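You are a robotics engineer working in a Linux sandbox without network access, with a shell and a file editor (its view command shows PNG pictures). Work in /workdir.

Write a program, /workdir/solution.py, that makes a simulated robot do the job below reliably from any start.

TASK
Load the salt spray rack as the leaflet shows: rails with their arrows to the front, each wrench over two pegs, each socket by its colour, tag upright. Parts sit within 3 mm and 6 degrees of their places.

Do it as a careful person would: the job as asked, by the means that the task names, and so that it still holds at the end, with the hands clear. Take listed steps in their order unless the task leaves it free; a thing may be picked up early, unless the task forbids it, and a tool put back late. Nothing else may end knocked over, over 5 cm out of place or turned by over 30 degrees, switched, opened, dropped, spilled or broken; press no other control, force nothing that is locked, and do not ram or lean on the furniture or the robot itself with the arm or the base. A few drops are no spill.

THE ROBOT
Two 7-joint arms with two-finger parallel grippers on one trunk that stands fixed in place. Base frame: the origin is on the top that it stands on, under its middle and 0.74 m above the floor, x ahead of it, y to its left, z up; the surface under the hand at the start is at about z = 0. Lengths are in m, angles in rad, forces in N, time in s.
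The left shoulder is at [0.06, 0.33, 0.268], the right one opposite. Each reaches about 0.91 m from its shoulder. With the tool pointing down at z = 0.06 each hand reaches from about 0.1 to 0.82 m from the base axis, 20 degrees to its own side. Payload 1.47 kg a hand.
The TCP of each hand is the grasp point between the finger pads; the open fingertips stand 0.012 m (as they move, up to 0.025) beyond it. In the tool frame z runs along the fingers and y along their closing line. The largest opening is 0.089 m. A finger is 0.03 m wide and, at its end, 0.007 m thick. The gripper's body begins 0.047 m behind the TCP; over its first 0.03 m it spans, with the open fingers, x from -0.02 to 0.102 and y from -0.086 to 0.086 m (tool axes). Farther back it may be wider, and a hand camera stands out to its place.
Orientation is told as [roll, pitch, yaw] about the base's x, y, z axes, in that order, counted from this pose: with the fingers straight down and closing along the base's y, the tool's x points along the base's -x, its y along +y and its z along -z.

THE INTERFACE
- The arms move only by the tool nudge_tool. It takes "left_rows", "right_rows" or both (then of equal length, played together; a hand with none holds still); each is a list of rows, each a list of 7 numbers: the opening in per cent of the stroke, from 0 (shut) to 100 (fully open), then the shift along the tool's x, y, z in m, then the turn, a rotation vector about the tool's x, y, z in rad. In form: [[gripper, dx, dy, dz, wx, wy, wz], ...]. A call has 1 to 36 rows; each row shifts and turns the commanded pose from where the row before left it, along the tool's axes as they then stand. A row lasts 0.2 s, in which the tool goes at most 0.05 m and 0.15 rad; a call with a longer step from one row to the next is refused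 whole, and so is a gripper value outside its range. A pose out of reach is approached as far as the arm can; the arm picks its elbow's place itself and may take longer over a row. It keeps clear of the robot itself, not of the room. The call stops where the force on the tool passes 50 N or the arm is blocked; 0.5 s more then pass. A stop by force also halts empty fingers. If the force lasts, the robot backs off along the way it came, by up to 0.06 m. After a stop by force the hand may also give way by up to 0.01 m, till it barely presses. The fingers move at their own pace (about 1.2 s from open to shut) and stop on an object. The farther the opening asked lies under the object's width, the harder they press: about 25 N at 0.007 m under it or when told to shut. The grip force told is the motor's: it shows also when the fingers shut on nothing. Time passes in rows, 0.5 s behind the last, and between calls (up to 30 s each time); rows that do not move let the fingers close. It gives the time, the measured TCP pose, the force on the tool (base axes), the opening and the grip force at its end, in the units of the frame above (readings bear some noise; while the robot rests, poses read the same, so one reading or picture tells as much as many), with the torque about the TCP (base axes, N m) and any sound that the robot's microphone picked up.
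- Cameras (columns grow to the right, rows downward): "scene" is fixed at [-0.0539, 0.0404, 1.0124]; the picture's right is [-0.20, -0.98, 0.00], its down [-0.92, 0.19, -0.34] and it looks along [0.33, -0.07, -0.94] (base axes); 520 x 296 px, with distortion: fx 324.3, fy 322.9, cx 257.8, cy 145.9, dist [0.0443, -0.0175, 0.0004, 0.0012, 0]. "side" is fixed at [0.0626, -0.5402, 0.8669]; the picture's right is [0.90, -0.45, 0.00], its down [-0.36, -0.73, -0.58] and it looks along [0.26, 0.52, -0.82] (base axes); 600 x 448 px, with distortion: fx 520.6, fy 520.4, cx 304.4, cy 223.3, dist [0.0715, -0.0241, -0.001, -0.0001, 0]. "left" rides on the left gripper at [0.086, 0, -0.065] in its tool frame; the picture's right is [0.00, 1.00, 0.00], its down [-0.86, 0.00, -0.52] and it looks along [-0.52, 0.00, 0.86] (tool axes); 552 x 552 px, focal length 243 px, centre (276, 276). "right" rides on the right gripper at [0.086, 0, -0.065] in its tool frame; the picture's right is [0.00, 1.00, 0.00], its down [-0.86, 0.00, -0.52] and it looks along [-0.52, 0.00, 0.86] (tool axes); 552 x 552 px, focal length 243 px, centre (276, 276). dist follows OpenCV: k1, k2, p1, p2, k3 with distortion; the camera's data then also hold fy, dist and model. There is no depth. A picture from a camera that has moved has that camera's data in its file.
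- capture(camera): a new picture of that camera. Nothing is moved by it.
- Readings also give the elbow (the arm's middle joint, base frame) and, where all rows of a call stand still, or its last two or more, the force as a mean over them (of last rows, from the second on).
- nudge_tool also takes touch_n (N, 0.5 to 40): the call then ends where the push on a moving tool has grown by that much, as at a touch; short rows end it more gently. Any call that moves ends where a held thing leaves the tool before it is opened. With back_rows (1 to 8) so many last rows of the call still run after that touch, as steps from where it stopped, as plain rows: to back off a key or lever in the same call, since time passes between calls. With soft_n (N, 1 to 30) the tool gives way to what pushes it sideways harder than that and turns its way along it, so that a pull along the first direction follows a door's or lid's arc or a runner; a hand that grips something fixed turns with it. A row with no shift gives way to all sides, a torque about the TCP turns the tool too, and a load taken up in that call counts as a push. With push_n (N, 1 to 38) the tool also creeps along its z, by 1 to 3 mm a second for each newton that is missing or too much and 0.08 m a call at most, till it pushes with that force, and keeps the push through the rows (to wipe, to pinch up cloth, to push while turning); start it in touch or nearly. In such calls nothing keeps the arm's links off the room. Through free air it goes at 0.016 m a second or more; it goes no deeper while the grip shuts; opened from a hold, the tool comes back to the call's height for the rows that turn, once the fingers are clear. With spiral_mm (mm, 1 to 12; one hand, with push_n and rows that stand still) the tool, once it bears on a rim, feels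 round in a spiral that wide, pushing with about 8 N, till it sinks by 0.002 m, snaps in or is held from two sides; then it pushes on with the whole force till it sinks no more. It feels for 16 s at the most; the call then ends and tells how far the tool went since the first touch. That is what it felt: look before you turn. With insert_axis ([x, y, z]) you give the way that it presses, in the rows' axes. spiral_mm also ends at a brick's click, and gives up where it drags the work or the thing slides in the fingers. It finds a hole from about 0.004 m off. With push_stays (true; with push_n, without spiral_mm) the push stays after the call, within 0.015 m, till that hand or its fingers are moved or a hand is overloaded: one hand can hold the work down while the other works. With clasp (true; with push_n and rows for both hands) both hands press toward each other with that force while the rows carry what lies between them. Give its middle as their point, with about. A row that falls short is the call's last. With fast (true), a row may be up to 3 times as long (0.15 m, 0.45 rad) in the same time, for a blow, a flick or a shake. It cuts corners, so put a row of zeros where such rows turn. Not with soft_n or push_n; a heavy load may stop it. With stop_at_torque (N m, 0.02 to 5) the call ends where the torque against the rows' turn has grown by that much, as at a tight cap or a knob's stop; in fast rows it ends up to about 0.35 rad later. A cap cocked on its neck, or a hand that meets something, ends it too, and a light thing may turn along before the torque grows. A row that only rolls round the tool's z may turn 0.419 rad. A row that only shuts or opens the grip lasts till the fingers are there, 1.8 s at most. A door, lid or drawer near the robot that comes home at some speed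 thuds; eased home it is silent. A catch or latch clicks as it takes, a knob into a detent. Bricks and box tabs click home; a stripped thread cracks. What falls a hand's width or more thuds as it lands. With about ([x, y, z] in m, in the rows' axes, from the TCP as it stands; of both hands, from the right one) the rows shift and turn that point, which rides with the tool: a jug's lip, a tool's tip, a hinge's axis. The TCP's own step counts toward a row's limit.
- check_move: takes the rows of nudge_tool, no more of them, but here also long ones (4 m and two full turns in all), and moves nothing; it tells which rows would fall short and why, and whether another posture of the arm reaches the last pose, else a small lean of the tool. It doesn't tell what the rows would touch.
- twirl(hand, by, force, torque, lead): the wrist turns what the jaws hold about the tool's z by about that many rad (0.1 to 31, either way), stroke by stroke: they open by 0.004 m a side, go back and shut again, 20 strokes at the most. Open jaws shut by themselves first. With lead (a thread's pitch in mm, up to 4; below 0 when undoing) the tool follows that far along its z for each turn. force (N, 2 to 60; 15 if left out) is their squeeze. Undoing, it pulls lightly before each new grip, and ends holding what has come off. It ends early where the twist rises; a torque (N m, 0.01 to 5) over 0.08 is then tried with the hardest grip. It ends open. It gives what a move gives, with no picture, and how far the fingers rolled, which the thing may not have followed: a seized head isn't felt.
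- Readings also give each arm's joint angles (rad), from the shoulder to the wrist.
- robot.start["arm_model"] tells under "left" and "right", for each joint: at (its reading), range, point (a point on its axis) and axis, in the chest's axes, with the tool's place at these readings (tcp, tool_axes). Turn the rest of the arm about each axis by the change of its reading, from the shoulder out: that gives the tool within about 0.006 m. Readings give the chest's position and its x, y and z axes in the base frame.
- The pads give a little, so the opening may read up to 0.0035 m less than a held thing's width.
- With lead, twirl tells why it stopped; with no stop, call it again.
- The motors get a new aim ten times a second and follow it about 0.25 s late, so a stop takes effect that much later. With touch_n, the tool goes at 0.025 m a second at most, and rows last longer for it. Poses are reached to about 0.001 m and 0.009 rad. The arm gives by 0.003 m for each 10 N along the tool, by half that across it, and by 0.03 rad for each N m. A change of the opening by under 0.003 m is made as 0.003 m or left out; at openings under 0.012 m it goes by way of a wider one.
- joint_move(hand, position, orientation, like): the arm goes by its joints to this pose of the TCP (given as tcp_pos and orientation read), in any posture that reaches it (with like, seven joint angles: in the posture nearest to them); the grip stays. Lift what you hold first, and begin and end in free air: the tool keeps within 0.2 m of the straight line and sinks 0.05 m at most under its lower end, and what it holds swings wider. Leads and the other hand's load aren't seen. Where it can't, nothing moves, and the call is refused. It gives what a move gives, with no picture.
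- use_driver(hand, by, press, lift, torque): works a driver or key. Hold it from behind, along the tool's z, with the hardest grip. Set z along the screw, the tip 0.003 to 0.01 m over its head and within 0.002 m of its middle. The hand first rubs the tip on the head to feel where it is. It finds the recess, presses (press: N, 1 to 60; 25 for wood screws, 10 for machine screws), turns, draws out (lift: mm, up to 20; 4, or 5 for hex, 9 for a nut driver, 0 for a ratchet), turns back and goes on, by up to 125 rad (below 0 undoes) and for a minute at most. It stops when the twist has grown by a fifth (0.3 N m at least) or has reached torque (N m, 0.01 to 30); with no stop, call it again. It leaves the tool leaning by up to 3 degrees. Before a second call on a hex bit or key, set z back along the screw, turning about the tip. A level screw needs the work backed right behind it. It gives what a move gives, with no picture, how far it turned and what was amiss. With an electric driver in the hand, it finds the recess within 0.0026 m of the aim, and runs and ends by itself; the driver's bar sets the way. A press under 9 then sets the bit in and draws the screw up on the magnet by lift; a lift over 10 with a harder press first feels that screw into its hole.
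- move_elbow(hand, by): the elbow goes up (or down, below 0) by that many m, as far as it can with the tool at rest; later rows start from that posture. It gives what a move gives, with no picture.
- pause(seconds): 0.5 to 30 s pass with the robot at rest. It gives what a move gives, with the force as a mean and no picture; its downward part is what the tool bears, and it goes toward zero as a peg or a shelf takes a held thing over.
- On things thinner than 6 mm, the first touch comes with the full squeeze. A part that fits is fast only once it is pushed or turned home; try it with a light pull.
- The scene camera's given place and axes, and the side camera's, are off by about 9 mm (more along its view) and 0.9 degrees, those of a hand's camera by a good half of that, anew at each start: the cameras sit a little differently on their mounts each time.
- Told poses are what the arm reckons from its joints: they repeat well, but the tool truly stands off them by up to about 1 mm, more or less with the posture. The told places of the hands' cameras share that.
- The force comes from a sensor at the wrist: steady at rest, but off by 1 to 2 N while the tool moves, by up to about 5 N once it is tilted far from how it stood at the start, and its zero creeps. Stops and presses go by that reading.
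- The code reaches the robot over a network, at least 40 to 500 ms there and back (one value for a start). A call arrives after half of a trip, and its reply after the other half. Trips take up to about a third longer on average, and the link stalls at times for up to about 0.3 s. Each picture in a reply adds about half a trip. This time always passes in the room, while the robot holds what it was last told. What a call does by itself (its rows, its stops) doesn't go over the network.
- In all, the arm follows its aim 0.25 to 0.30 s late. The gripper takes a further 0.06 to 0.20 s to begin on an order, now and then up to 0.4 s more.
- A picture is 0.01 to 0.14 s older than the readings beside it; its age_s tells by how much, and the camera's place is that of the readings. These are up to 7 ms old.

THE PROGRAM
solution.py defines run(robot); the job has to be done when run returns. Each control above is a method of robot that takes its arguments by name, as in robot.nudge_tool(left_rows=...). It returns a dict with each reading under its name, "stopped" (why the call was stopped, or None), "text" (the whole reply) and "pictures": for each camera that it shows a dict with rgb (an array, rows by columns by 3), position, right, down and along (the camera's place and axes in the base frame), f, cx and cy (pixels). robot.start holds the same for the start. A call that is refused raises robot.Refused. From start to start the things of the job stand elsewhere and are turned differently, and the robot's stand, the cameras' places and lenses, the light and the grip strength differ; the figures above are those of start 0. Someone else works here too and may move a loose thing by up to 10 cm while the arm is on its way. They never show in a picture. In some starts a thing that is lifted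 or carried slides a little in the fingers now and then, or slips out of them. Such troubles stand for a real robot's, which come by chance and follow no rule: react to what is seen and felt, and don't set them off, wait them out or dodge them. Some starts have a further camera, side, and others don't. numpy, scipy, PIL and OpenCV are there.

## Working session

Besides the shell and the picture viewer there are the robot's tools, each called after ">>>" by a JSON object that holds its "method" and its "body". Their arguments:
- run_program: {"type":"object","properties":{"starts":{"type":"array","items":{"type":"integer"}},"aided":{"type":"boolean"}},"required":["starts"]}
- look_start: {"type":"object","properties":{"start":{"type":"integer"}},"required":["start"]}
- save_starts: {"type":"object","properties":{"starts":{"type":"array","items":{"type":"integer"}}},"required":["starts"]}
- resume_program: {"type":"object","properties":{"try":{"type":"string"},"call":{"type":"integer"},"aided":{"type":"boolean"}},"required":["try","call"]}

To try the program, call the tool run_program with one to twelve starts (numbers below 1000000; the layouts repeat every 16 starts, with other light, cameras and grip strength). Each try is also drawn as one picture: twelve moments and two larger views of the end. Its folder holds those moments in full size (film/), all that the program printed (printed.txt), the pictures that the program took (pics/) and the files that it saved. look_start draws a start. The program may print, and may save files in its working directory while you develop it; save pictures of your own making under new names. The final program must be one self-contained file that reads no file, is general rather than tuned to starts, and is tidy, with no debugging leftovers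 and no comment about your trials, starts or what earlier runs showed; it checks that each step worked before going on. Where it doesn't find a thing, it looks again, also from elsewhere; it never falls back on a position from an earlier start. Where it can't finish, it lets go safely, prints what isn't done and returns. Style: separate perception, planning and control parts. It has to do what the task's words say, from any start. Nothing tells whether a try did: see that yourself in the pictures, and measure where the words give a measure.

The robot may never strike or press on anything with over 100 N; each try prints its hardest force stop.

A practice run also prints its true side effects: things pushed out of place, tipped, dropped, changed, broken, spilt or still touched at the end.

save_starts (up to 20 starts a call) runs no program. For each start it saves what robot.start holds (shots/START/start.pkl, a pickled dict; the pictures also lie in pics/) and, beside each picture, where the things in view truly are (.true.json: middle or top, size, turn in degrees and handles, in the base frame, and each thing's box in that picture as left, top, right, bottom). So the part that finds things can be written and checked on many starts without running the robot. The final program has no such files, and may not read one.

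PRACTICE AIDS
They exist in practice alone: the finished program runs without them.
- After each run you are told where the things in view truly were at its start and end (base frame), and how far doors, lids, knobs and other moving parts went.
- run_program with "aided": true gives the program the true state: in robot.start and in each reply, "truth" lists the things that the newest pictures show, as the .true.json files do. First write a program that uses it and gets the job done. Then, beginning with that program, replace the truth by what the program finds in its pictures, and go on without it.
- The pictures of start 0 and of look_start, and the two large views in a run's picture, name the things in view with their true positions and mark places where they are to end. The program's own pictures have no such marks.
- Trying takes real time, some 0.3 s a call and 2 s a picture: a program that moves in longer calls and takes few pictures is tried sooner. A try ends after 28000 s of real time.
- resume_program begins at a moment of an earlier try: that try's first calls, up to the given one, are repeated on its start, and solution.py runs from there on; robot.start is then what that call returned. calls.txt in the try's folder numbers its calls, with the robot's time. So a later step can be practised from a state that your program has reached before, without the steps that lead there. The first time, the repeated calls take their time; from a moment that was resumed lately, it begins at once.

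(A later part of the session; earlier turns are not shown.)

```bash
cd /workdir && cat src/40_scene.py
```

```text
# ======================================================================================
# Perception 3: the scene
# ======================================================================================

TABLE = np.array([(-0.12, -0.68), (0.8, 0.65)])
ROBOT = Body(robot_shape(), pose())
NOWHERE = pose((0, 0, -10))
FOUND, GONE = 0.36, 0.24                # the credit that shows a thing to be at a place, or not to be there
RESTING, SEATED, FALLEN = slack_of(4, 0.3, 0.4, 5), slack_of(1.5, 0.5, 0.3, 2), slack_of(4, 6, 3, 6)
VIVID = ('blue', 'gold', 'orange')      # paints that no other one is taken for
WIDE, NEAR = (10, 6, 4, 2.5, 2), (4, 2.5, 2)


def credit(body, views, blockers=()):
    """How well the views show the body there. White takes on the table's colour in the shade, so it counts less."""
    edges, colours = likeness(body, views, blockers)
    return max(edges * min(1, colours / 0.6), edges - 0.3 if body.shape.colour == 'white' else 0)


def overlap(a, b):
    """Whether two bodies take up the same room."""
    if np.linalg.norm(a.middle - b.middle) > a.shape.radius + b.shape.radius:
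        return False
    return any(np.mean(one.shape.clearance(apply(inverse(one.pose), other.skin[::5])) < 0.5 * MM) > 0.4
               for one, other in ((a, b), (b, a)))


def borne(body, others):
    """Whether the body rests on something: it neither floats nor has sunk into the table."""
    points = np.vstack([apply(body.pose, body.shape.corners), body.skin])
    gaps = (other.shape.clearance(apply(inverse(other.pose), points)).min() for other in others
            if np.linalg.norm(other.middle - body.middle) < other.shape.radius + body.shape.radius)
    return points[:, 2].min() > -4.5 * MM and min([points[:, 2].min(), *gaps]) < 4 * MM


def around(point, reach):
    return np.clip([point[:2] - reach, point[:2] + reach], *TABLE)


@dataclass
class Find:
    """A place where a thing of that kind may be, and the slack that its way of resting leaves it."""
    credit: float
    pose: np.ndarray
    kind: Kind
    slack: np.ndarray

    @property
    def body(self):
        return Body(self.kind.shape, self.pose)


class Thing(Body):
    """A loose thing where it was last seen. It is lost until found, and once that place shows empty."""

    def __init__(self, kind):
        super().__init__(kind.shape, raised(NOWHERE, kind.stand))
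        self.kind, self.lost, self.slack = kind, True, RESTING
        self.home = self.pose           # where it was last seen at rest
        self.mates = []                 # the things that go along with it
        self.leads = []                 # where searches have put it since it was last in the hand

    def mates_at(self, place):
        return [Body(mate.shape, place @ inverse(self.pose) @ mate.pose) for mate in self.mates]

    def move(self, place):
        for mate, body in zip(self.mates, self.mates_at(place)):
            mate.pose = body.pose
        self.pose, self.home, self.lost = place, place, False

    def match(self, place, views, slack, reaches, blockers, axes=None):
        """The credit and the pose of its best fit to the views near that place."""
        body = fit(Body(self.shape, place), views, slack, reaches, blockers, axes, self.mates_at(place))
        return credit(body, views, [*blockers, *self.mates_at(body.pose)]), body.pose

    def finds(self, mosaic, ways, slacks, blockers=()):
        """Its fits at the most likely places of the mosaic, where it rests in one of the (pose, period) ways."""
        def may_be(body):
            return (ROBOT.shape.clearance(body.skin[::5]).min() > -4 * MM
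                    and likeness(body, mosaic.views, blockers)[1] > 0.2)

        places = [(score - 0.04 * rank * (len(ways) > 1), place) for rest, period in ways
                  for rank, (score, place) in enumerate(mosaic.places(self.shape, rest, period, 8))]
        places = sorted(places, key=lambda entry: -entry[0])[:12 + 2 * len(ways)]
        least = 0.6 * places[0][0] * (len(ways) == 1)
        places = [place for score, place in places if score > least and may_be(Body(self.shape, place))]
        reaches = np.geomspace(2.8 * mosaic.cell / MM, 2.5, 4)
        return [Find(*self.match(place, mosaic.views, slack, reaches, blockers), self.kind, slack)
                for place, slack in itertools.product(places, slacks)]

    def fallen_finds(self, mosaic, known):
        """The same for any way of resting. The best fits are shaken, in case they have caught on wrong edges."""
        def trust(find):
            letdowns = sum(np.linalg.norm(find.body.middle - lead) < 0.02 for lead in self.leads)
            return (0.9 if find.slack is FALLEN else 1) * 0.87 ** min(letdowns, 3)

        def sound(finds):
            finds = [replace(find, credit=find.credit * trust(find)) for find in finds
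                     if borne(find.body, [*known, *self.mates_at(find.pose)])]
            return sorted(finds, key=lambda find: -find.credit)

        def shaken(find):
            middle, long = pose(find.body.middle), np.ptp(self.shape.corners[:, 0]) > 0.1
            for share, change in zip(np.linspace(-1, 1, 14), itertools.cycle(kind.lookalikes(True))):
                nudge, jolt = (middle @ stepped(chance.normal(0, find.slack * scale)) @ inverse(middle) @ find.pose @ change
                               for scale in (0.6, (1, 1, 1, 3, 3, 1)))
                slid = find.pose @ pose(0.055 * share * X)
                spun = middle @ flat_pose(0, 0, 0, 2.7 * share) @ inverse(middle) @ find.pose
                for start, reaches in ((nudge, NEAR), (jolt, WIDE[1:]), (slid if long else spun, WIDE[1:])):
                    yield Find(*self.match(start, mosaic.views, find.slack, reaches, known), kind, find.slack)

        kind, chance = self.kind, np.random.default_rng(0)
        rests = [flat_pose(0, 0, kind.stand), *kind.rests(np.array([0, PLATE, 28, 42]) * MM)]
        ways = [(rest, kind.period if rest[2, 2] ** 2 > 0.99 else 2 * np.pi) for rest in rests]
        finds = sound(self.finds(mosaic, ways, [RESTING, FALLEN], known))
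        for slack, upright in itertools.product((RESTING, FALLEN), (False, True)):
            alike = [find for find in finds if find.slack is slack and (abs(find.pose[2, 2]) > 0.8) == upright]
            if alike and finds[0].credit < 0.7:
                finds = sound([*shaken(alike[0])]) + finds
                finds.sort(key=lambda find: -find.credit)
        return finds

    def read_features(self, views, blockers, fallen=False):
        """Settles which it has of the poses that look nearly alike."""
        def worth(score, place):
            return score + 3 * sum(printed(Body(self.shape, place), view, blockers) for view in views)

        if len(changes := self.kind.lookalikes(fallen)) > 1:
            fits = [self.match(self.pose @ change, views, self.slack, NEAR, blockers) for change in changes]
            self.move(max(fits, key=lambda entry: worth(*entry))[1])


class Hold:
    """A part in the hand. The camera rides with it, so its picture stays the same unless it slides."""
    STILL = np.array([0.01 * MM, MM, 0.01 * MM, 0.02 * DEG, 0.002 * DEG, 0.2 * DEG])     # along the tool's axes
    SLIDING = np.array([MM, 0.5 * MM, 3 * MM, 0.02 * DEG, 1.5 * DEG, 0.2 * DEG])

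    def __init__(self, part, view):
        self.part, self.gap = part, view.gap
        self.shape, self.pose = as_seen(part, view), inverse(view.tool) @ part.pose

    def update(self, view):
        """Brings the part's pose in the tool's frame up to date, and tells whether the view shows the part."""
        def fitted(drop, slack, reaches):
            body = fit(Body(self.shape, raised(view.tool @ self.pose, -drop)), [view], slack, reaches, (), view.tool)
            match = Match(body, view, 2)
            return match.support() / match.weight.sum() if match.size else 0, inverse(view.tool) @ body.pose

        still = fitted(0, self.STILL, NEAR)
        slid = max((fitted(drop * MM, self.SLIDING, WIDE[1:]) for drop in (0, 4, 8)), key=lambda entry: entry[0])
        support, self.pose = slid if slid[0] > still[0] + 0.15 else still
        self.part.pose = view.tool @ self.pose
        return support > 0.33

    def tool_for(self, place):
        return place @ inverse(self.pose)


class Scene:
    def __init__(self):
        self.rack, self.tag_holder = Thing(RACK), Thing(TAG_HOLDER)
        self.parts = [Thing(step.kind) for step in STEPS]
        self.furniture = [Thing(kind) for kind in FURNITURE]
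        self.of_kind(TAG)[0].mates = [self.tag_holder]

    def of_kind(self, kind):
        return [part for part in self.parts if part.kind is kind]

    def others(self, *left_out):
        things = (self.rack, self.tag_holder, *self.furniture, *self.parts)
        return [ROBOT, *(thing for thing in things if thing.pose[2, 3] > -1 and thing not in left_out)]

    def find_rack(self, views):
        """Finds the rack before the cameras are calibrated, and calibrates them roughly on it."""
        for _, place in Mosaic(views, TABLE, 6 * MM).places(RACK.shape, pose(), RACK.period, 2):
            body = Body(RACK.shape, place)
            calibrate([body], views, (16, 12, 8, 5, 3))
            if credit(body, views) > FOUND:
                return self.rack.move(body.pose)
            for view in views:
                view.camera.correction = pose()

    def search(self, things, views, area=TABLE, fallen=False):
        """Searches the area for lost things: as they are laid out or, if fallen, resting in any way."""
        @cache
        def mosaic_of(cell, colour):
            masked = [body for body in known if colour is None or colour in body.shape.paint]
            return Mosaic([view.without(masked) for view in views], area, cell)

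        known = self.others(*things, *(mate for thing in things for mate in thing.mates))
        known = [body for body in known if body is ROBOT or body is self.tag_holder or not body.lost]
        finds = []
        for kind, thing in {thing.kind: thing for thing in things}.items():
            vivid = fallen and kind.shape.colour in VIVID
            mosaic = mosaic_of(6 * MM if kind.shape.radius > 0.11 else 2.5 * MM, kind.shape.colour if vivid else None)
            if fallen and kind.grips:
                likely = [(self.goal(step), SEATED) for step in STEPS if step.kind is kind and not self.rack.lost]
                likely += [(other.home, RESTING) for other in things if other.kind is kind]
                finds += [Find(*thing.match(place, views, slack, NEAR, known), kind, RESTING) for place, slack in likely]
                finds += thing.fallen_finds(mosaic, known)
            else:
                finds += thing.finds(mosaic, [(flat_pose(0, 0, kind.stand), kind.period)], [RESTING])
        for find in sorted(finds, key=lambda find: -find.credit):
            thing = next((thing for thing in things if thing.lost and thing.kind is find.kind), None)
            if thing and find.credit > FOUND and not any(overlap(find.body, other) for other in known):
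                thing.move(find.pose)
                thing.slack = find.slack
                thing.leads += [thing.middle] * fallen
                thing.read_features(views, known, fallen)
                known.append(thing)

    def check(self, thing, views, slack=None, least=FOUND):
        """Refines a thing's pose from views that show it, or finds that it is lost."""
        blockers = self.others(thing, *thing.mates)
        for reaches in (NEAR, WIDE):
            score, place = thing.match(thing.pose, views, thing.slack if slack is None else slack, reaches, blockers)
            if score > (0.5 if reaches is NEAR else least):
                return thing.move(place)
        thing.lost = True

    def check_rack(self, view):
        """Places the rack as this one view has it, which takes out the arm's error in its present posture."""
        self.rack.move(flat_pose(*self.rack.pose[:2, 3], 0, yaw_of(self.rack.pose)))
        self.check(self.rack, [view], slack_of(3, 0.1, 0.3, 2), GONE)
        self.rack.lost &= view.shows(self.rack.skin[::4], self.others(self.rack)).mean() > 0.15

    def check_seat(self, part, views):
        """Checks a part that should be in its place, also against the chance that it has stuck higher up."""
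        blockers = self.others(part)
        self.check(part, views, SEATED)
        stuck, _ = part.match(raised(part.pose, 5 * MM), views, FALLEN, WIDE, blockers)
        part.lost |= stuck > credit(part, views, blockers) + 0.06

    def review(self, views):
        """Checks the loose parts that the views show well: they may have been moved or knocked over."""
        for part in self.loose_parts():
            blockers = self.others(part, *part.mates)
            showing = [view for view in views if view.shows(part.skin[::4], blockers).mean() > 0.8]
            if showing and credit(part, showing, blockers) < FOUND:
                self.check(part, showing, least=GONE if len(showing) == 1 else FOUND)

    def loose_parts(self):
        return [part for part in self.parts if not part.lost and part not in self.rack.mates]

    def goal(self, step):
        """Where a step's part belongs. The funnel goes by the tube, which has some play in its ring."""
        goal = self.rack.pose @ step.place
        if step.kind is FUNNEL:
            tube = self.of_kind(TUBE)[0]
            goal[:2, 3] = apply(tube.pose, (0, 0, 68 * MM))[:2]
        return goal

    def sits(self, part, step):
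        """Whether the part is in the step's place, well within the 3 mm and 6 degrees allowed."""
        if part.lost or part.kind is not step.kind:
            return False
        error = inverse(self.rack.pose @ step.place) @ part.pose
        twist = part.kind.period and np.abs(wrap(yaw_of(error) - part.kind.turns)).min()
        return (np.linalg.norm(apply(error, part.shape.middle) - part.shape.middle) < 2.7 * MM
                and max(twist, angle_between(error[:3, 2], Z)) < 5 * DEG)

    def steps_left(self):
        """The steps that are not done. The parts of the others now go along with the rack."""
        self.rack.mates = [part for part in self.parts if any(self.sits(part, step) for step in STEPS)]
        return [step for step in STEPS if not any(self.sits(part, step) for part in self.rack.mates)]
```

```bash
cd /workdir && cat src/50_plan.py src/60_arm.py
```

```text
# ======================================================================================
# Planning: arm postures, grasps and routes
# ======================================================================================

HOVER = 0.08                            # the hand looks from this far over a grasp, and arrives there
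RELAY = 7                               # the cost of setting a part down on its way
DRAG = 0.04                             # how far a part is drawn out of a corner
TIGHT, FAR = 1.1 * MM, 0.04             # the least room that the hand needs, and the most that counts


class Reach:
    """What one arm can do. Its twist is the roll of the wrist: 0 with the camera on the far side."""

    def __init__(self, side):
        self.sign = 1 if side == 'left' else -1
        self.shoulder = np.array([0.06, 0.33 * self.sign, 0.268])
        self.barred = []                # poses that have proved to be of no use

    def polar(self, point):
        x, y = point[:2] - self.shoulder[:2]
        return np.hypot(x, y), np.arctan2(y, x)

    def point(self, radius, azimuth, height):
        return np.array([*self.shoulder[:2] + radius * np.array([np.cos(azimuth), np.sin(azimuth)]), height])

    def posture(self, tool):
        """The wrist's azimuth, its twist, and the tool's lean in the axes of its yaw."""
        lean = unit(np.cross(-Z, tool[:3, 2])) * angle_between(-Z, tool[:3, 2])
        yaw = yaw_of(turn(-lean) @ tool[:3, :3] @ DOWN)
        _, azimuth = self.polar(apply(tool, (0, 0, -0.247)))
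        return azimuth, wrap(yaw - azimuth - np.pi), turn((0, 0, -yaw)) @ lean

    def tool(self, position, azimuth, twist, lean=(0, 0, 0)):
        yaw = azimuth + np.pi + twist
        return tool_pose(position, yaw, turn((0, 0, yaw)) @ lean)

    def strain(self, tool):
        """The cost of the posture at that pose, which grows toward the arm's limits."""
        azimuth, twist, _ = self.posture(tool)
        outward = np.array([np.cos(azimuth), np.sin(azimuth), 0])
        wrist = apply(tool, (0, 0, -0.247)) - 0.076 * unit(outward - (outward @ tool[:3, 2]) * tool[:3, 2])
        span = np.linalg.norm(wrist - self.shoulder)
        forearm = np.linspace(self.shoulder, apply(tool, (0, 0, -0.247)), 12)[:, :2]
        margins = np.array([(span - 0.115) / 0.07, (0.632 - span) / 0.04, (2.85 - abs(twist)) / 0.6,
                            (2.3 - abs(azimuth)) / 0.3, ((wrist - self.shoulder) @ outward - 0.103) / 0.03,
                            (np.linalg.norm(forearm - MAST, axis=1).min() - 0.12) / 0.05,
                            (np.linalg.norm(forearm - self.shoulder[:2] * (1, -1), axis=1).min() - 0.19) / 0.08])
        if margins.min() < 0 or any(distance(tool, other) < 0.02 and angle_of(inverse(tool) @ other) < 0.2
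                                    for other in self.barred):
            return np.inf
        return 0.05 * abs(twist) + 4 * (span < 0.165) + 2 * (np.clip(1 - margins, 0, 1) ** 2).sum()

    def arc(self, a, b):
        """Poses on the way from a to b: round the shoulder, and twisting within the wrist's range."""
        ends = [np.hstack([*self.polar(tool[:3, 3]), tool[2, 3], *self.posture(tool)]) for tool in (a, b)]
        radius, azimuth, height, wrist_azimuth, twist, *lean = ends[1] - ends[0]
        length = np.linalg.norm([radius, azimuth * max(ends[0][0], ends[1][0]), height])
        count = int(max(length / 0.042, np.hypot(wrist_azimuth + twist, np.linalg.norm(lean)) / 0.135)) + 1
        return [self.tool(self.point(*mix[:3]), mix[3], mix[4], mix[5:]) for mix in np.linspace(*ends, count + 1)[1:]]


def cloud_of(points):
    return np.ascontiguousarray(points.T, np.float32)


def room(cloud, frame, boxes):
    """The least distance from the boxes, set in a frame, to the points in the cloud's columns."""
    frame, boxes = np.float32(inverse(frame)), np.float32(boxes)[..., None]
    local = frame[:3, :3] @ cloud + frame[:3, 3:]
    local = local.compress(((local > boxes.min((0, 1)) - FAR) & (local < boxes.max((0, 1)) + FAR)).all(0), axis=1)
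    outside = np.maximum(np.maximum(boxes[:, 0] - local, local - boxes[:, 1]), 0)
    return float(np.einsum('bkp,bkp->bp', outside, outside).min(initial=FAR ** 2)) ** 0.5


def lowest(frame, boxes):
    return frame[2, 3] + (boxes * frame[2, :3]).min(1).sum(1).min()


@dataclass(eq=False)
class Grasp:
    tool: np.ndarray                    # in the part's frame
    width: float                        # 0 if the fingertips only press on the part
    gap: float                          # the opening with which the fingers come and go
    cost: float = 0.0


@cache
def skin_of(kind):
    return cloud_of(kind.shape.skin[::2])


@cache
def grasps_of(kind):
    grasps = []
    for grip, sign, pitch in itertools.product(kind.grips, (1, -1), np.arange(0, 360, 15) * DEG):
        y, width = sign * np.array(grip.axis, float), grip.width * MM
        z = turn(y * pitch) @ (X if y[2] else -Z)
        centred = pose(np.multiply(grip.middle, MM), np.c_[np.cross(y, z), y, z])
        for (rank, depth), offset in itertools.product(enumerate(grip.depths), grip.offsets):
            tool = centred @ pose((offset * MM, 0, depth * MM - fingertip(width)))
            if room(skin_of(kind), tool, hand_boxes(width + 6 * MM)) > 2 * MM:
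                cost = grip.cost + 0.8 * rank + abs(offset) / 10
                grasps += [Grasp(tool, width, max(width + spare * MM, 13 * MM), cost + extra)
                           for spare, extra in ((13, 0), (6.5, 0.8))]
    return grasps


@lru_cache(20000)
def clears(kind, grasp, up):
    """Whether the open hand gets past the part itself as it comes and goes along `up`, in the tool's axes."""
    return all(room(skin_of(kind), grasp.tool @ pose(np.multiply(up, height)), hand_boxes(grasp.gap)) > 1.8 * MM
               for height in (7 * MM, 15 * MM, 30 * MM))


def awkwardness(tools):
    """The cost of each pose's lean; most of all, the fingers should close along a level line."""
    lean, slant = np.arccos(np.clip(-tools[..., 2, 2], -1, 1)), np.abs(tools[..., 2, 1])
    return np.where((lean < 63 * DEG) & (slant < 0.6), 3 * lean ** 2 + 10 * slant ** 2, np.inf)


@dataclass(eq=False)
class Move:
    """A part picked up and put down by one arm."""
    reach: Reach
    part: Thing
    grasp: Grasp
    goal: np.ndarray
    cost: float
    final: bool = True                  # or is it only set down, to be taken anew?

    @property
    def pick(self):
        return self.part.pose @ self.grasp.tool

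    @property
    def place(self):
        return self.goal @ self.grasp.tool


def cheapest(moves):
    return min((move for move in moves if move and move.cost < np.inf), key=lambda move: move.cost, default=None)


class Planner:
    """Plans for the scene as it stands, but for the part that is to be moved."""

    def __init__(self, scene, part=None):
        self.part, self.rack = part, scene.rack
        self.cloud = cloud_of(np.vstack([body.skin for body in scene.others(part)]))
        self.floor = min(0, apply(part.pose, part.shape.corners)[:, 2].min()) if part else 0
        self.costs = {}

    def cost(self, reach, tool, grasp):
        """The cost of coming down to that pose with the fingers open, and of closing them there in plain sight."""
        key = (reach.sign, grasp.gap, *(tool[:3].ravel() * 4000 + 0.37).astype(int))
        if key not in self.costs:
            boxes = np.vstack([hand_boxes(grasp.gap), finger_boxes(grasp.width)[:2]])
            floor = lowest(tool, boxes) - self.floor
            cost = reach.strain(tool) + reach.strain(raised(tool, HOVER)) if floor > TIGHT else np.inf
            for height, wanted in ((0, 9 * MM), (HOVER / 2, 15 * MM), (HOVER, 20 * MM)):
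                if cost < np.inf:
                    spare = min(room(self.cloud, raised(tool, height), boxes), floor + height)
                    cost += 5 * max(0, 1 - spare / wanted) ** 2 if spare > TIGHT else np.inf
            if cost < np.inf and ROBOT.shape.hides(raised(tool, -0.02)[None, :3, 3], apply(tool, LENS), 3 * MM)[0]:
                cost = np.inf
            self.costs[key] = cost
        clear = self.costs[key] < np.inf and clears(self.part.kind, grasp, tuple(tool[2, :3].round(2)))
        return self.costs[key] if clear else np.inf

    def best_move(self, start, goals, hands):
        """The cheapest move from a start to one of the (pose, cost) goals, by one of the (reach, pose, cost) hands."""
        if not goals:
            return None
        best, limit, grasps = None, np.inf, grasps_of(self.part.kind)
        tools, (ends, end_costs) = np.array([grasp.tool for grasp in grasps]), map(np.array, zip(*goals))
        bounds = ((awkwardness(start @ tools) + [grasp.cost for grasp in grasps])[:, None]
                  + awkwardness(ends @ tools[:, None]) + end_costs)
        for index, (reach, now, extra) in itertools.product(np.argsort(bounds.min(1)), hands):
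            if bounds[index].min() >= limit:
                break
            grasp, pick = grasps[index], start @ tools[index]
            so_far = extra + self.cost(reach, pick, grasp) + 0.25 * angle_of(inverse(now) @ pick) ** 0.5
            for end in np.argsort(bounds[index]):
                if (cost := so_far + bounds[index, end]) >= limit:
                    break
                place = ends[end] @ grasp.tool
                cost += self.cost(reach, place, grasp) + 0.1 * angle_of(inverse(pick) @ place)
                if cost < limit:
                    best, limit = Move(reach, self.part, grasp, ends[end], cost), cost
        return best

    def stops(self):
        """Poses in which the part can be set down for a while: near the rack, with much room around."""
        kind, clutter = self.part.kind, KDTree(self.cloud[:2].T)
        spots = np.array(list(itertools.product(np.arange(0.15, 0.6, 0.025), np.arange(-0.45, 0.55, 0.025))))
        worth = (np.minimum(clutter.query(spots)[0], kind.shape.radius + 0.06)
                 - 0.08 * np.linalg.norm(spots - self.rack.pose[:2, 3], axis=1))
        stops, roll = [], flat_pose(0, 0, 0, 0 if kind.period else np.arctan2(*self.part.pose[2, :2]))
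        for _ in range(4):
            spot = spots[worth.argmax()]
            worth[np.linalg.norm(spots - spot, axis=1) < 0.15] = -1
            stops += [flat_pose(*spot, 0, yaw) @ rest @ roll for rest in kind.rests([0])
                      for yaw in np.arange(8 if kind.period or abs(rest[2, 2]) < 0.99 else 1) * np.pi / 4]
        return [stop for stop in stops if clutter.query(apply(stop, kind.shape.skin[::9])[:, :2])[0].min() > 0.015]

    def set_down(self, stops, hands):
        if move := self.best_move(self.part.pose, stops, hands):
            move.final = False
        return move

    def aside(self, hands):
        """A move that takes the part out of the way, and leaves it as near to upright as it can."""
        return self.set_down([(stop, 4 * angle_between(stop[:3, 2], Z) ** 2) for stop in self.stops()], hands)

    def plan(self, goal, hands):
        """The part's move to its goal or, if there is no easy one, to a spot from where it can be taken on."""
        kind = self.part.kind
        goals = [(goal @ flat_pose(0, 0, 0, yaw), 0 if kind.as_shown(yaw) else 3) for yaw in kind.turns]
        moves = [self.best_move(self.part.pose, goals, hands)]
        if not (moves[0] and moves[0].cost < 2 * RELAY) and self.aside(hands):
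            for _ in range(3):
                goals = [(stop, RELAY + onward.cost) for stop in self.stops()
                         if (onward := self.best_move(stop, goals, hands))]
                moves.append(self.set_down(goals, hands))
                if any(moves):
                    break
        return cheapest(moves)

    def drag(self, hands):
        """A move in which the shut fingertips press on the part and draw it into the open, or tip it over."""
        part, skin, moves = self.part, self.part.skin[::2], []
        top = skin[np.linalg.norm((skin - part.middle)[:, :2], axis=1) < 15 * MM, 2].max() + 2 * MM
        beside = KDTree(self.cloud[:, self.cloud[2] > skin[:, 2].min() + 2.5 * MM].T)
        for heading in np.arange(0, 360, 15) * DEG:
            way = turn(heading * Z) @ X
            spare = np.array([beside.query(skin + length * way)[0].min() for length in np.linspace(0, DRAG, 9)])
            hindrance = (2000 * np.maximum(min(spare[0], 3 * MM) - spare, 0).sum() - 300 * min(spare[-1], 0.02)
                         - 2 * abs(way @ part.pose[:3, 2]))
            for (reach, _, extra), quarter, lean, ahead in itertools.product(hands, range(4), (0, 0.4), (0, 6 * MM)):
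                tool = tool_pose(part.middle, heading + quarter * np.pi / 2, lean * turn(reach.polar(part.middle)[1] * Z) @ Y)
                tips = apply(tool, [(x, y, fingertip(SHUT)) for x in (-0.015, 0.015) for y in (-0.008, 0.008)])
                tool = shifted(tool, (*part.middle[:2], top) + ahead * way - tips[tips[:, 2] < tips[:, 2].min() + MM].mean(0))
                grasp = Grasp(inverse(part.pose) @ tool, 0, SHUT)
                cost = sum(self.cost(reach, shifted(tool, share * DRAG * way), grasp) for share in (0, 0.5, 1))
                cost += hindrance + extra + 8 * lean + 300 * ahead
                moves.append(Move(reach, part, grasp, shifted(part.pose, DRAG * way), cost, False))
        return cheapest(moves)

    def route(self, reach, start, end, gap, held=None):
        """Poses from start to end that keep the hand, and the part that it holds, well clear of things."""
        def cost_of(tool):
            spare = room(self.cloud, tool, hand_boxes(gap))
            if held is not None:
                corners = self.part.shape.corners
                spare = min(spare, room(self.cloud, tool @ held, np.array([(corners.min(0), corners.max(0))])))
            return min(0.02 * reach.strain(tool), 10) + 0.02 + (1 - spare / FAR) ** 2 + 30 * (spare < 5 * MM)

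        best, limit = None, np.inf
        for height, detour in itertools.product((0, 0.14, 0.17, 0.21, 0.26, 0.32), (False, True)):
            stations = [raised(tool, max(0, height - tool[2, 3])) for tool in (start, end)]
            if detour:
                azimuth = np.mean([reach.polar(tool[:3, 3])[1] for tool in stations])
                middle = reach.point(0.33, azimuth, max(tool[2, 3] for tool in stations))
                stations[1:1] = [reach.tool(middle, azimuth, *reach.posture(tool)[1:]) for tool in stations]
            path = [stations[0], *(tool for a, b in zip(stations, stations[1:]) for tool in reach.arc(a, b))]
            cost = 3 * height + detour
            for tool in path:
                cost += cost_of(tool) if cost < limit else 0
            if cost < limit:
                best, limit = [*path, end], cost
        return best

    def vantage(self, reach, spot, height, twist):
        """A pose from where the hand's camera looks down on the spot, as near to the wish as is safe."""
        radius, azimuth = reach.polar(spot)
        for rise, back in itertools.product((0, 0.05, 0.1, 0.16), (0, 0.05, 0.1, -0.05)):
            tool = reach.tool(reach.point(np.clip(radius, 0.29, 0.6) - back, azimuth, height + rise), azimuth, twist)
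            tool = shifted(tool, -0.035 * tool[:3, 0])
            if reach.strain(tool) < 2.5 and room(self.cloud, tool, hand_boxes(STROKE)) > 0.03:
                return tool


def next_move(scene, step, parts, hands):
    """The best move for one of the step's parts. Loose parts that are in the way are moved aside first."""
    def aside(body, margin):
        gaps = {other: body.shape.clearance(apply(inverse(body.pose), other.skin)).min()
                for other in scene.loose_parts() if other.kind is not step.kind}
        moves = (Planner(scene, other).aside(hands) for other in sorted(gaps, key=gaps.get) if gaps[other] < margin)
        return next(filter(None, moves), None)

    goal = Body(step.kind.shape, scene.goal(step))
    return (aside(goal, 2 * MM) or cheapest(Planner(scene, part).plan(goal.pose, hands) for part in parts)
            or aside(parts[0], 0.03) or aside(goal, 0.04) or Planner(scene, parts[0]).drag(hands))


# ======================================================================================
# Control 1: one arm
# ======================================================================================

class Trouble(Exception):
    """Something has not worked out; the step is to be tried anew."""


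class Arm:
    def __init__(self, robot, side):
        self.robot, self.side, self.reach, self.camera = robot, side, Reach(side), Camera()
        self.opening = STROKE           # as asked; it is 0 while the hand holds a part
        self.read(robot.start)

    def read(self, reply, aim=None):
        """Takes the readings from a reply, and gives the reason why its call was stopped, if any.

        Rows go on from the pose that was last aimed at, which the measured one only comes near to.
        """
        position, orientation, self.gap, self.joints = (
            reply[f'{self.side}_{name}'] for name in ('tcp_pos', 'orientation', 'finger_gap', 'joint angles'))
        self.tool = pose(position, Rotation.from_euler('xyz', orientation).as_matrix() @ DOWN)
        miss = np.inf if aim is None or reply.get('stopped') else distance(aim, self.tool)
        self.aim = between(aim, self.tool, 0.25 if miss < 1.7 * MM else 0.8) if miss < 8 * MM else self.tool
        return reply.get('stopped')

    @property
    def holds(self):
        return self.opening == 0 and self.gap > 1.2 * MM

    def row(self, here, there):
        step = inverse(here) @ there
        return [float(value) for value in (100 * min(self.opening / STROKE, 1), *step[:3, 3], *rotvec(step))]

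    def nudge(self, stations, **guards):
        rows = [*map(self.row, [self.aim, *stations], stations)]
        reply = self.robot.nudge_tool(**{f'{self.side}_rows': rows}, **guards)
        return self.read(reply, None if 'push_n' in guards else stations[-1])

    def try_path(self, path, stride=0.045, **guards):
        """Moves the tool through the poses, and gives the reason if it was stopped on the way."""
        stations = []
        for here, there in zip([self.aim, *path], path):
            count = int(max(distance(here, there) / stride, angle_of(inverse(here) @ there) / 0.135)) + 1
            stations += [between(here, there, (k + 1) / count) for k in range(count)]
        stations += [stations[-1]] * 2
        for first in range(0, len(stations), 36):
            stopped = self.nudge(stations[first:first + 36], **guards)
            if self.opening == 0 and not self.holds:
                raise Trouble(f'the part has slipped out of the {self.side} hand')
            if stopped:
                return stopped

    def feel_down(self):
        """Presses the held part down on the rim that it has met, and feels round until it goes in."""
        self.try_path([self.aim], push_n=8, spiral_mm=4, insert_axis=[*map(float, -self.aim[2, :3])])

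    def follow(self, path, stride=0.045, **guards):
        if stopped := self.try_path(path, stride, **guards):
            raise Trouble(f'the {self.side} hand was stopped: {stopped}')

    def rise(self, height, stride):
        self.follow([raised(self.aim, height)], stride)

    def open_to(self, opening):
        self.opening = opening
        self.nudge([self.aim])

    def can_follow(self, path):
        stations = [self.aim, *path[::len(path) // 30 + 1], path[-1]]
        try:
            reply = self.robot.check_move(**{f'{self.side}_rows': [*map(self.row, stations, stations[1:])]})
        except self.robot.Refused:
            return True
        return 'fall short' not in reply['text']

    @property
    def askew(self):
        """Whether the elbow has wandered far out of the upright plane through shoulder and hand."""
        return abs(self.joints[2]) > 0.9 or abs(self.joints[4]) > 0.9

    def straighten(self, position, twist):
        """Goes through free air to a pose with the tool upright, and puts the elbow up in its plane."""
        _, azimuth = self.reach.polar(position)
        like = [-self.reach.sign * azimuth, -0.4, 0, 2.1, 0, 1.45, self.reach.sign * twist]
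        try:
            self.read(self.robot.joint_move(hand=self.side, position=[*map(float, position)], like=[*map(float, like)],
                                            orientation=[0, 0, float(wrap(azimuth + np.pi + twist))]))
        except self.robot.Refused:
            self.follow(self.reach.arc(self.aim, self.reach.tool(position, azimuth, twist)))

    def look(self):
        picture = self.robot.capture(camera=self.side)['pictures'][self.side]
        return View(picture, self.camera, self.tool, self.gap)
```

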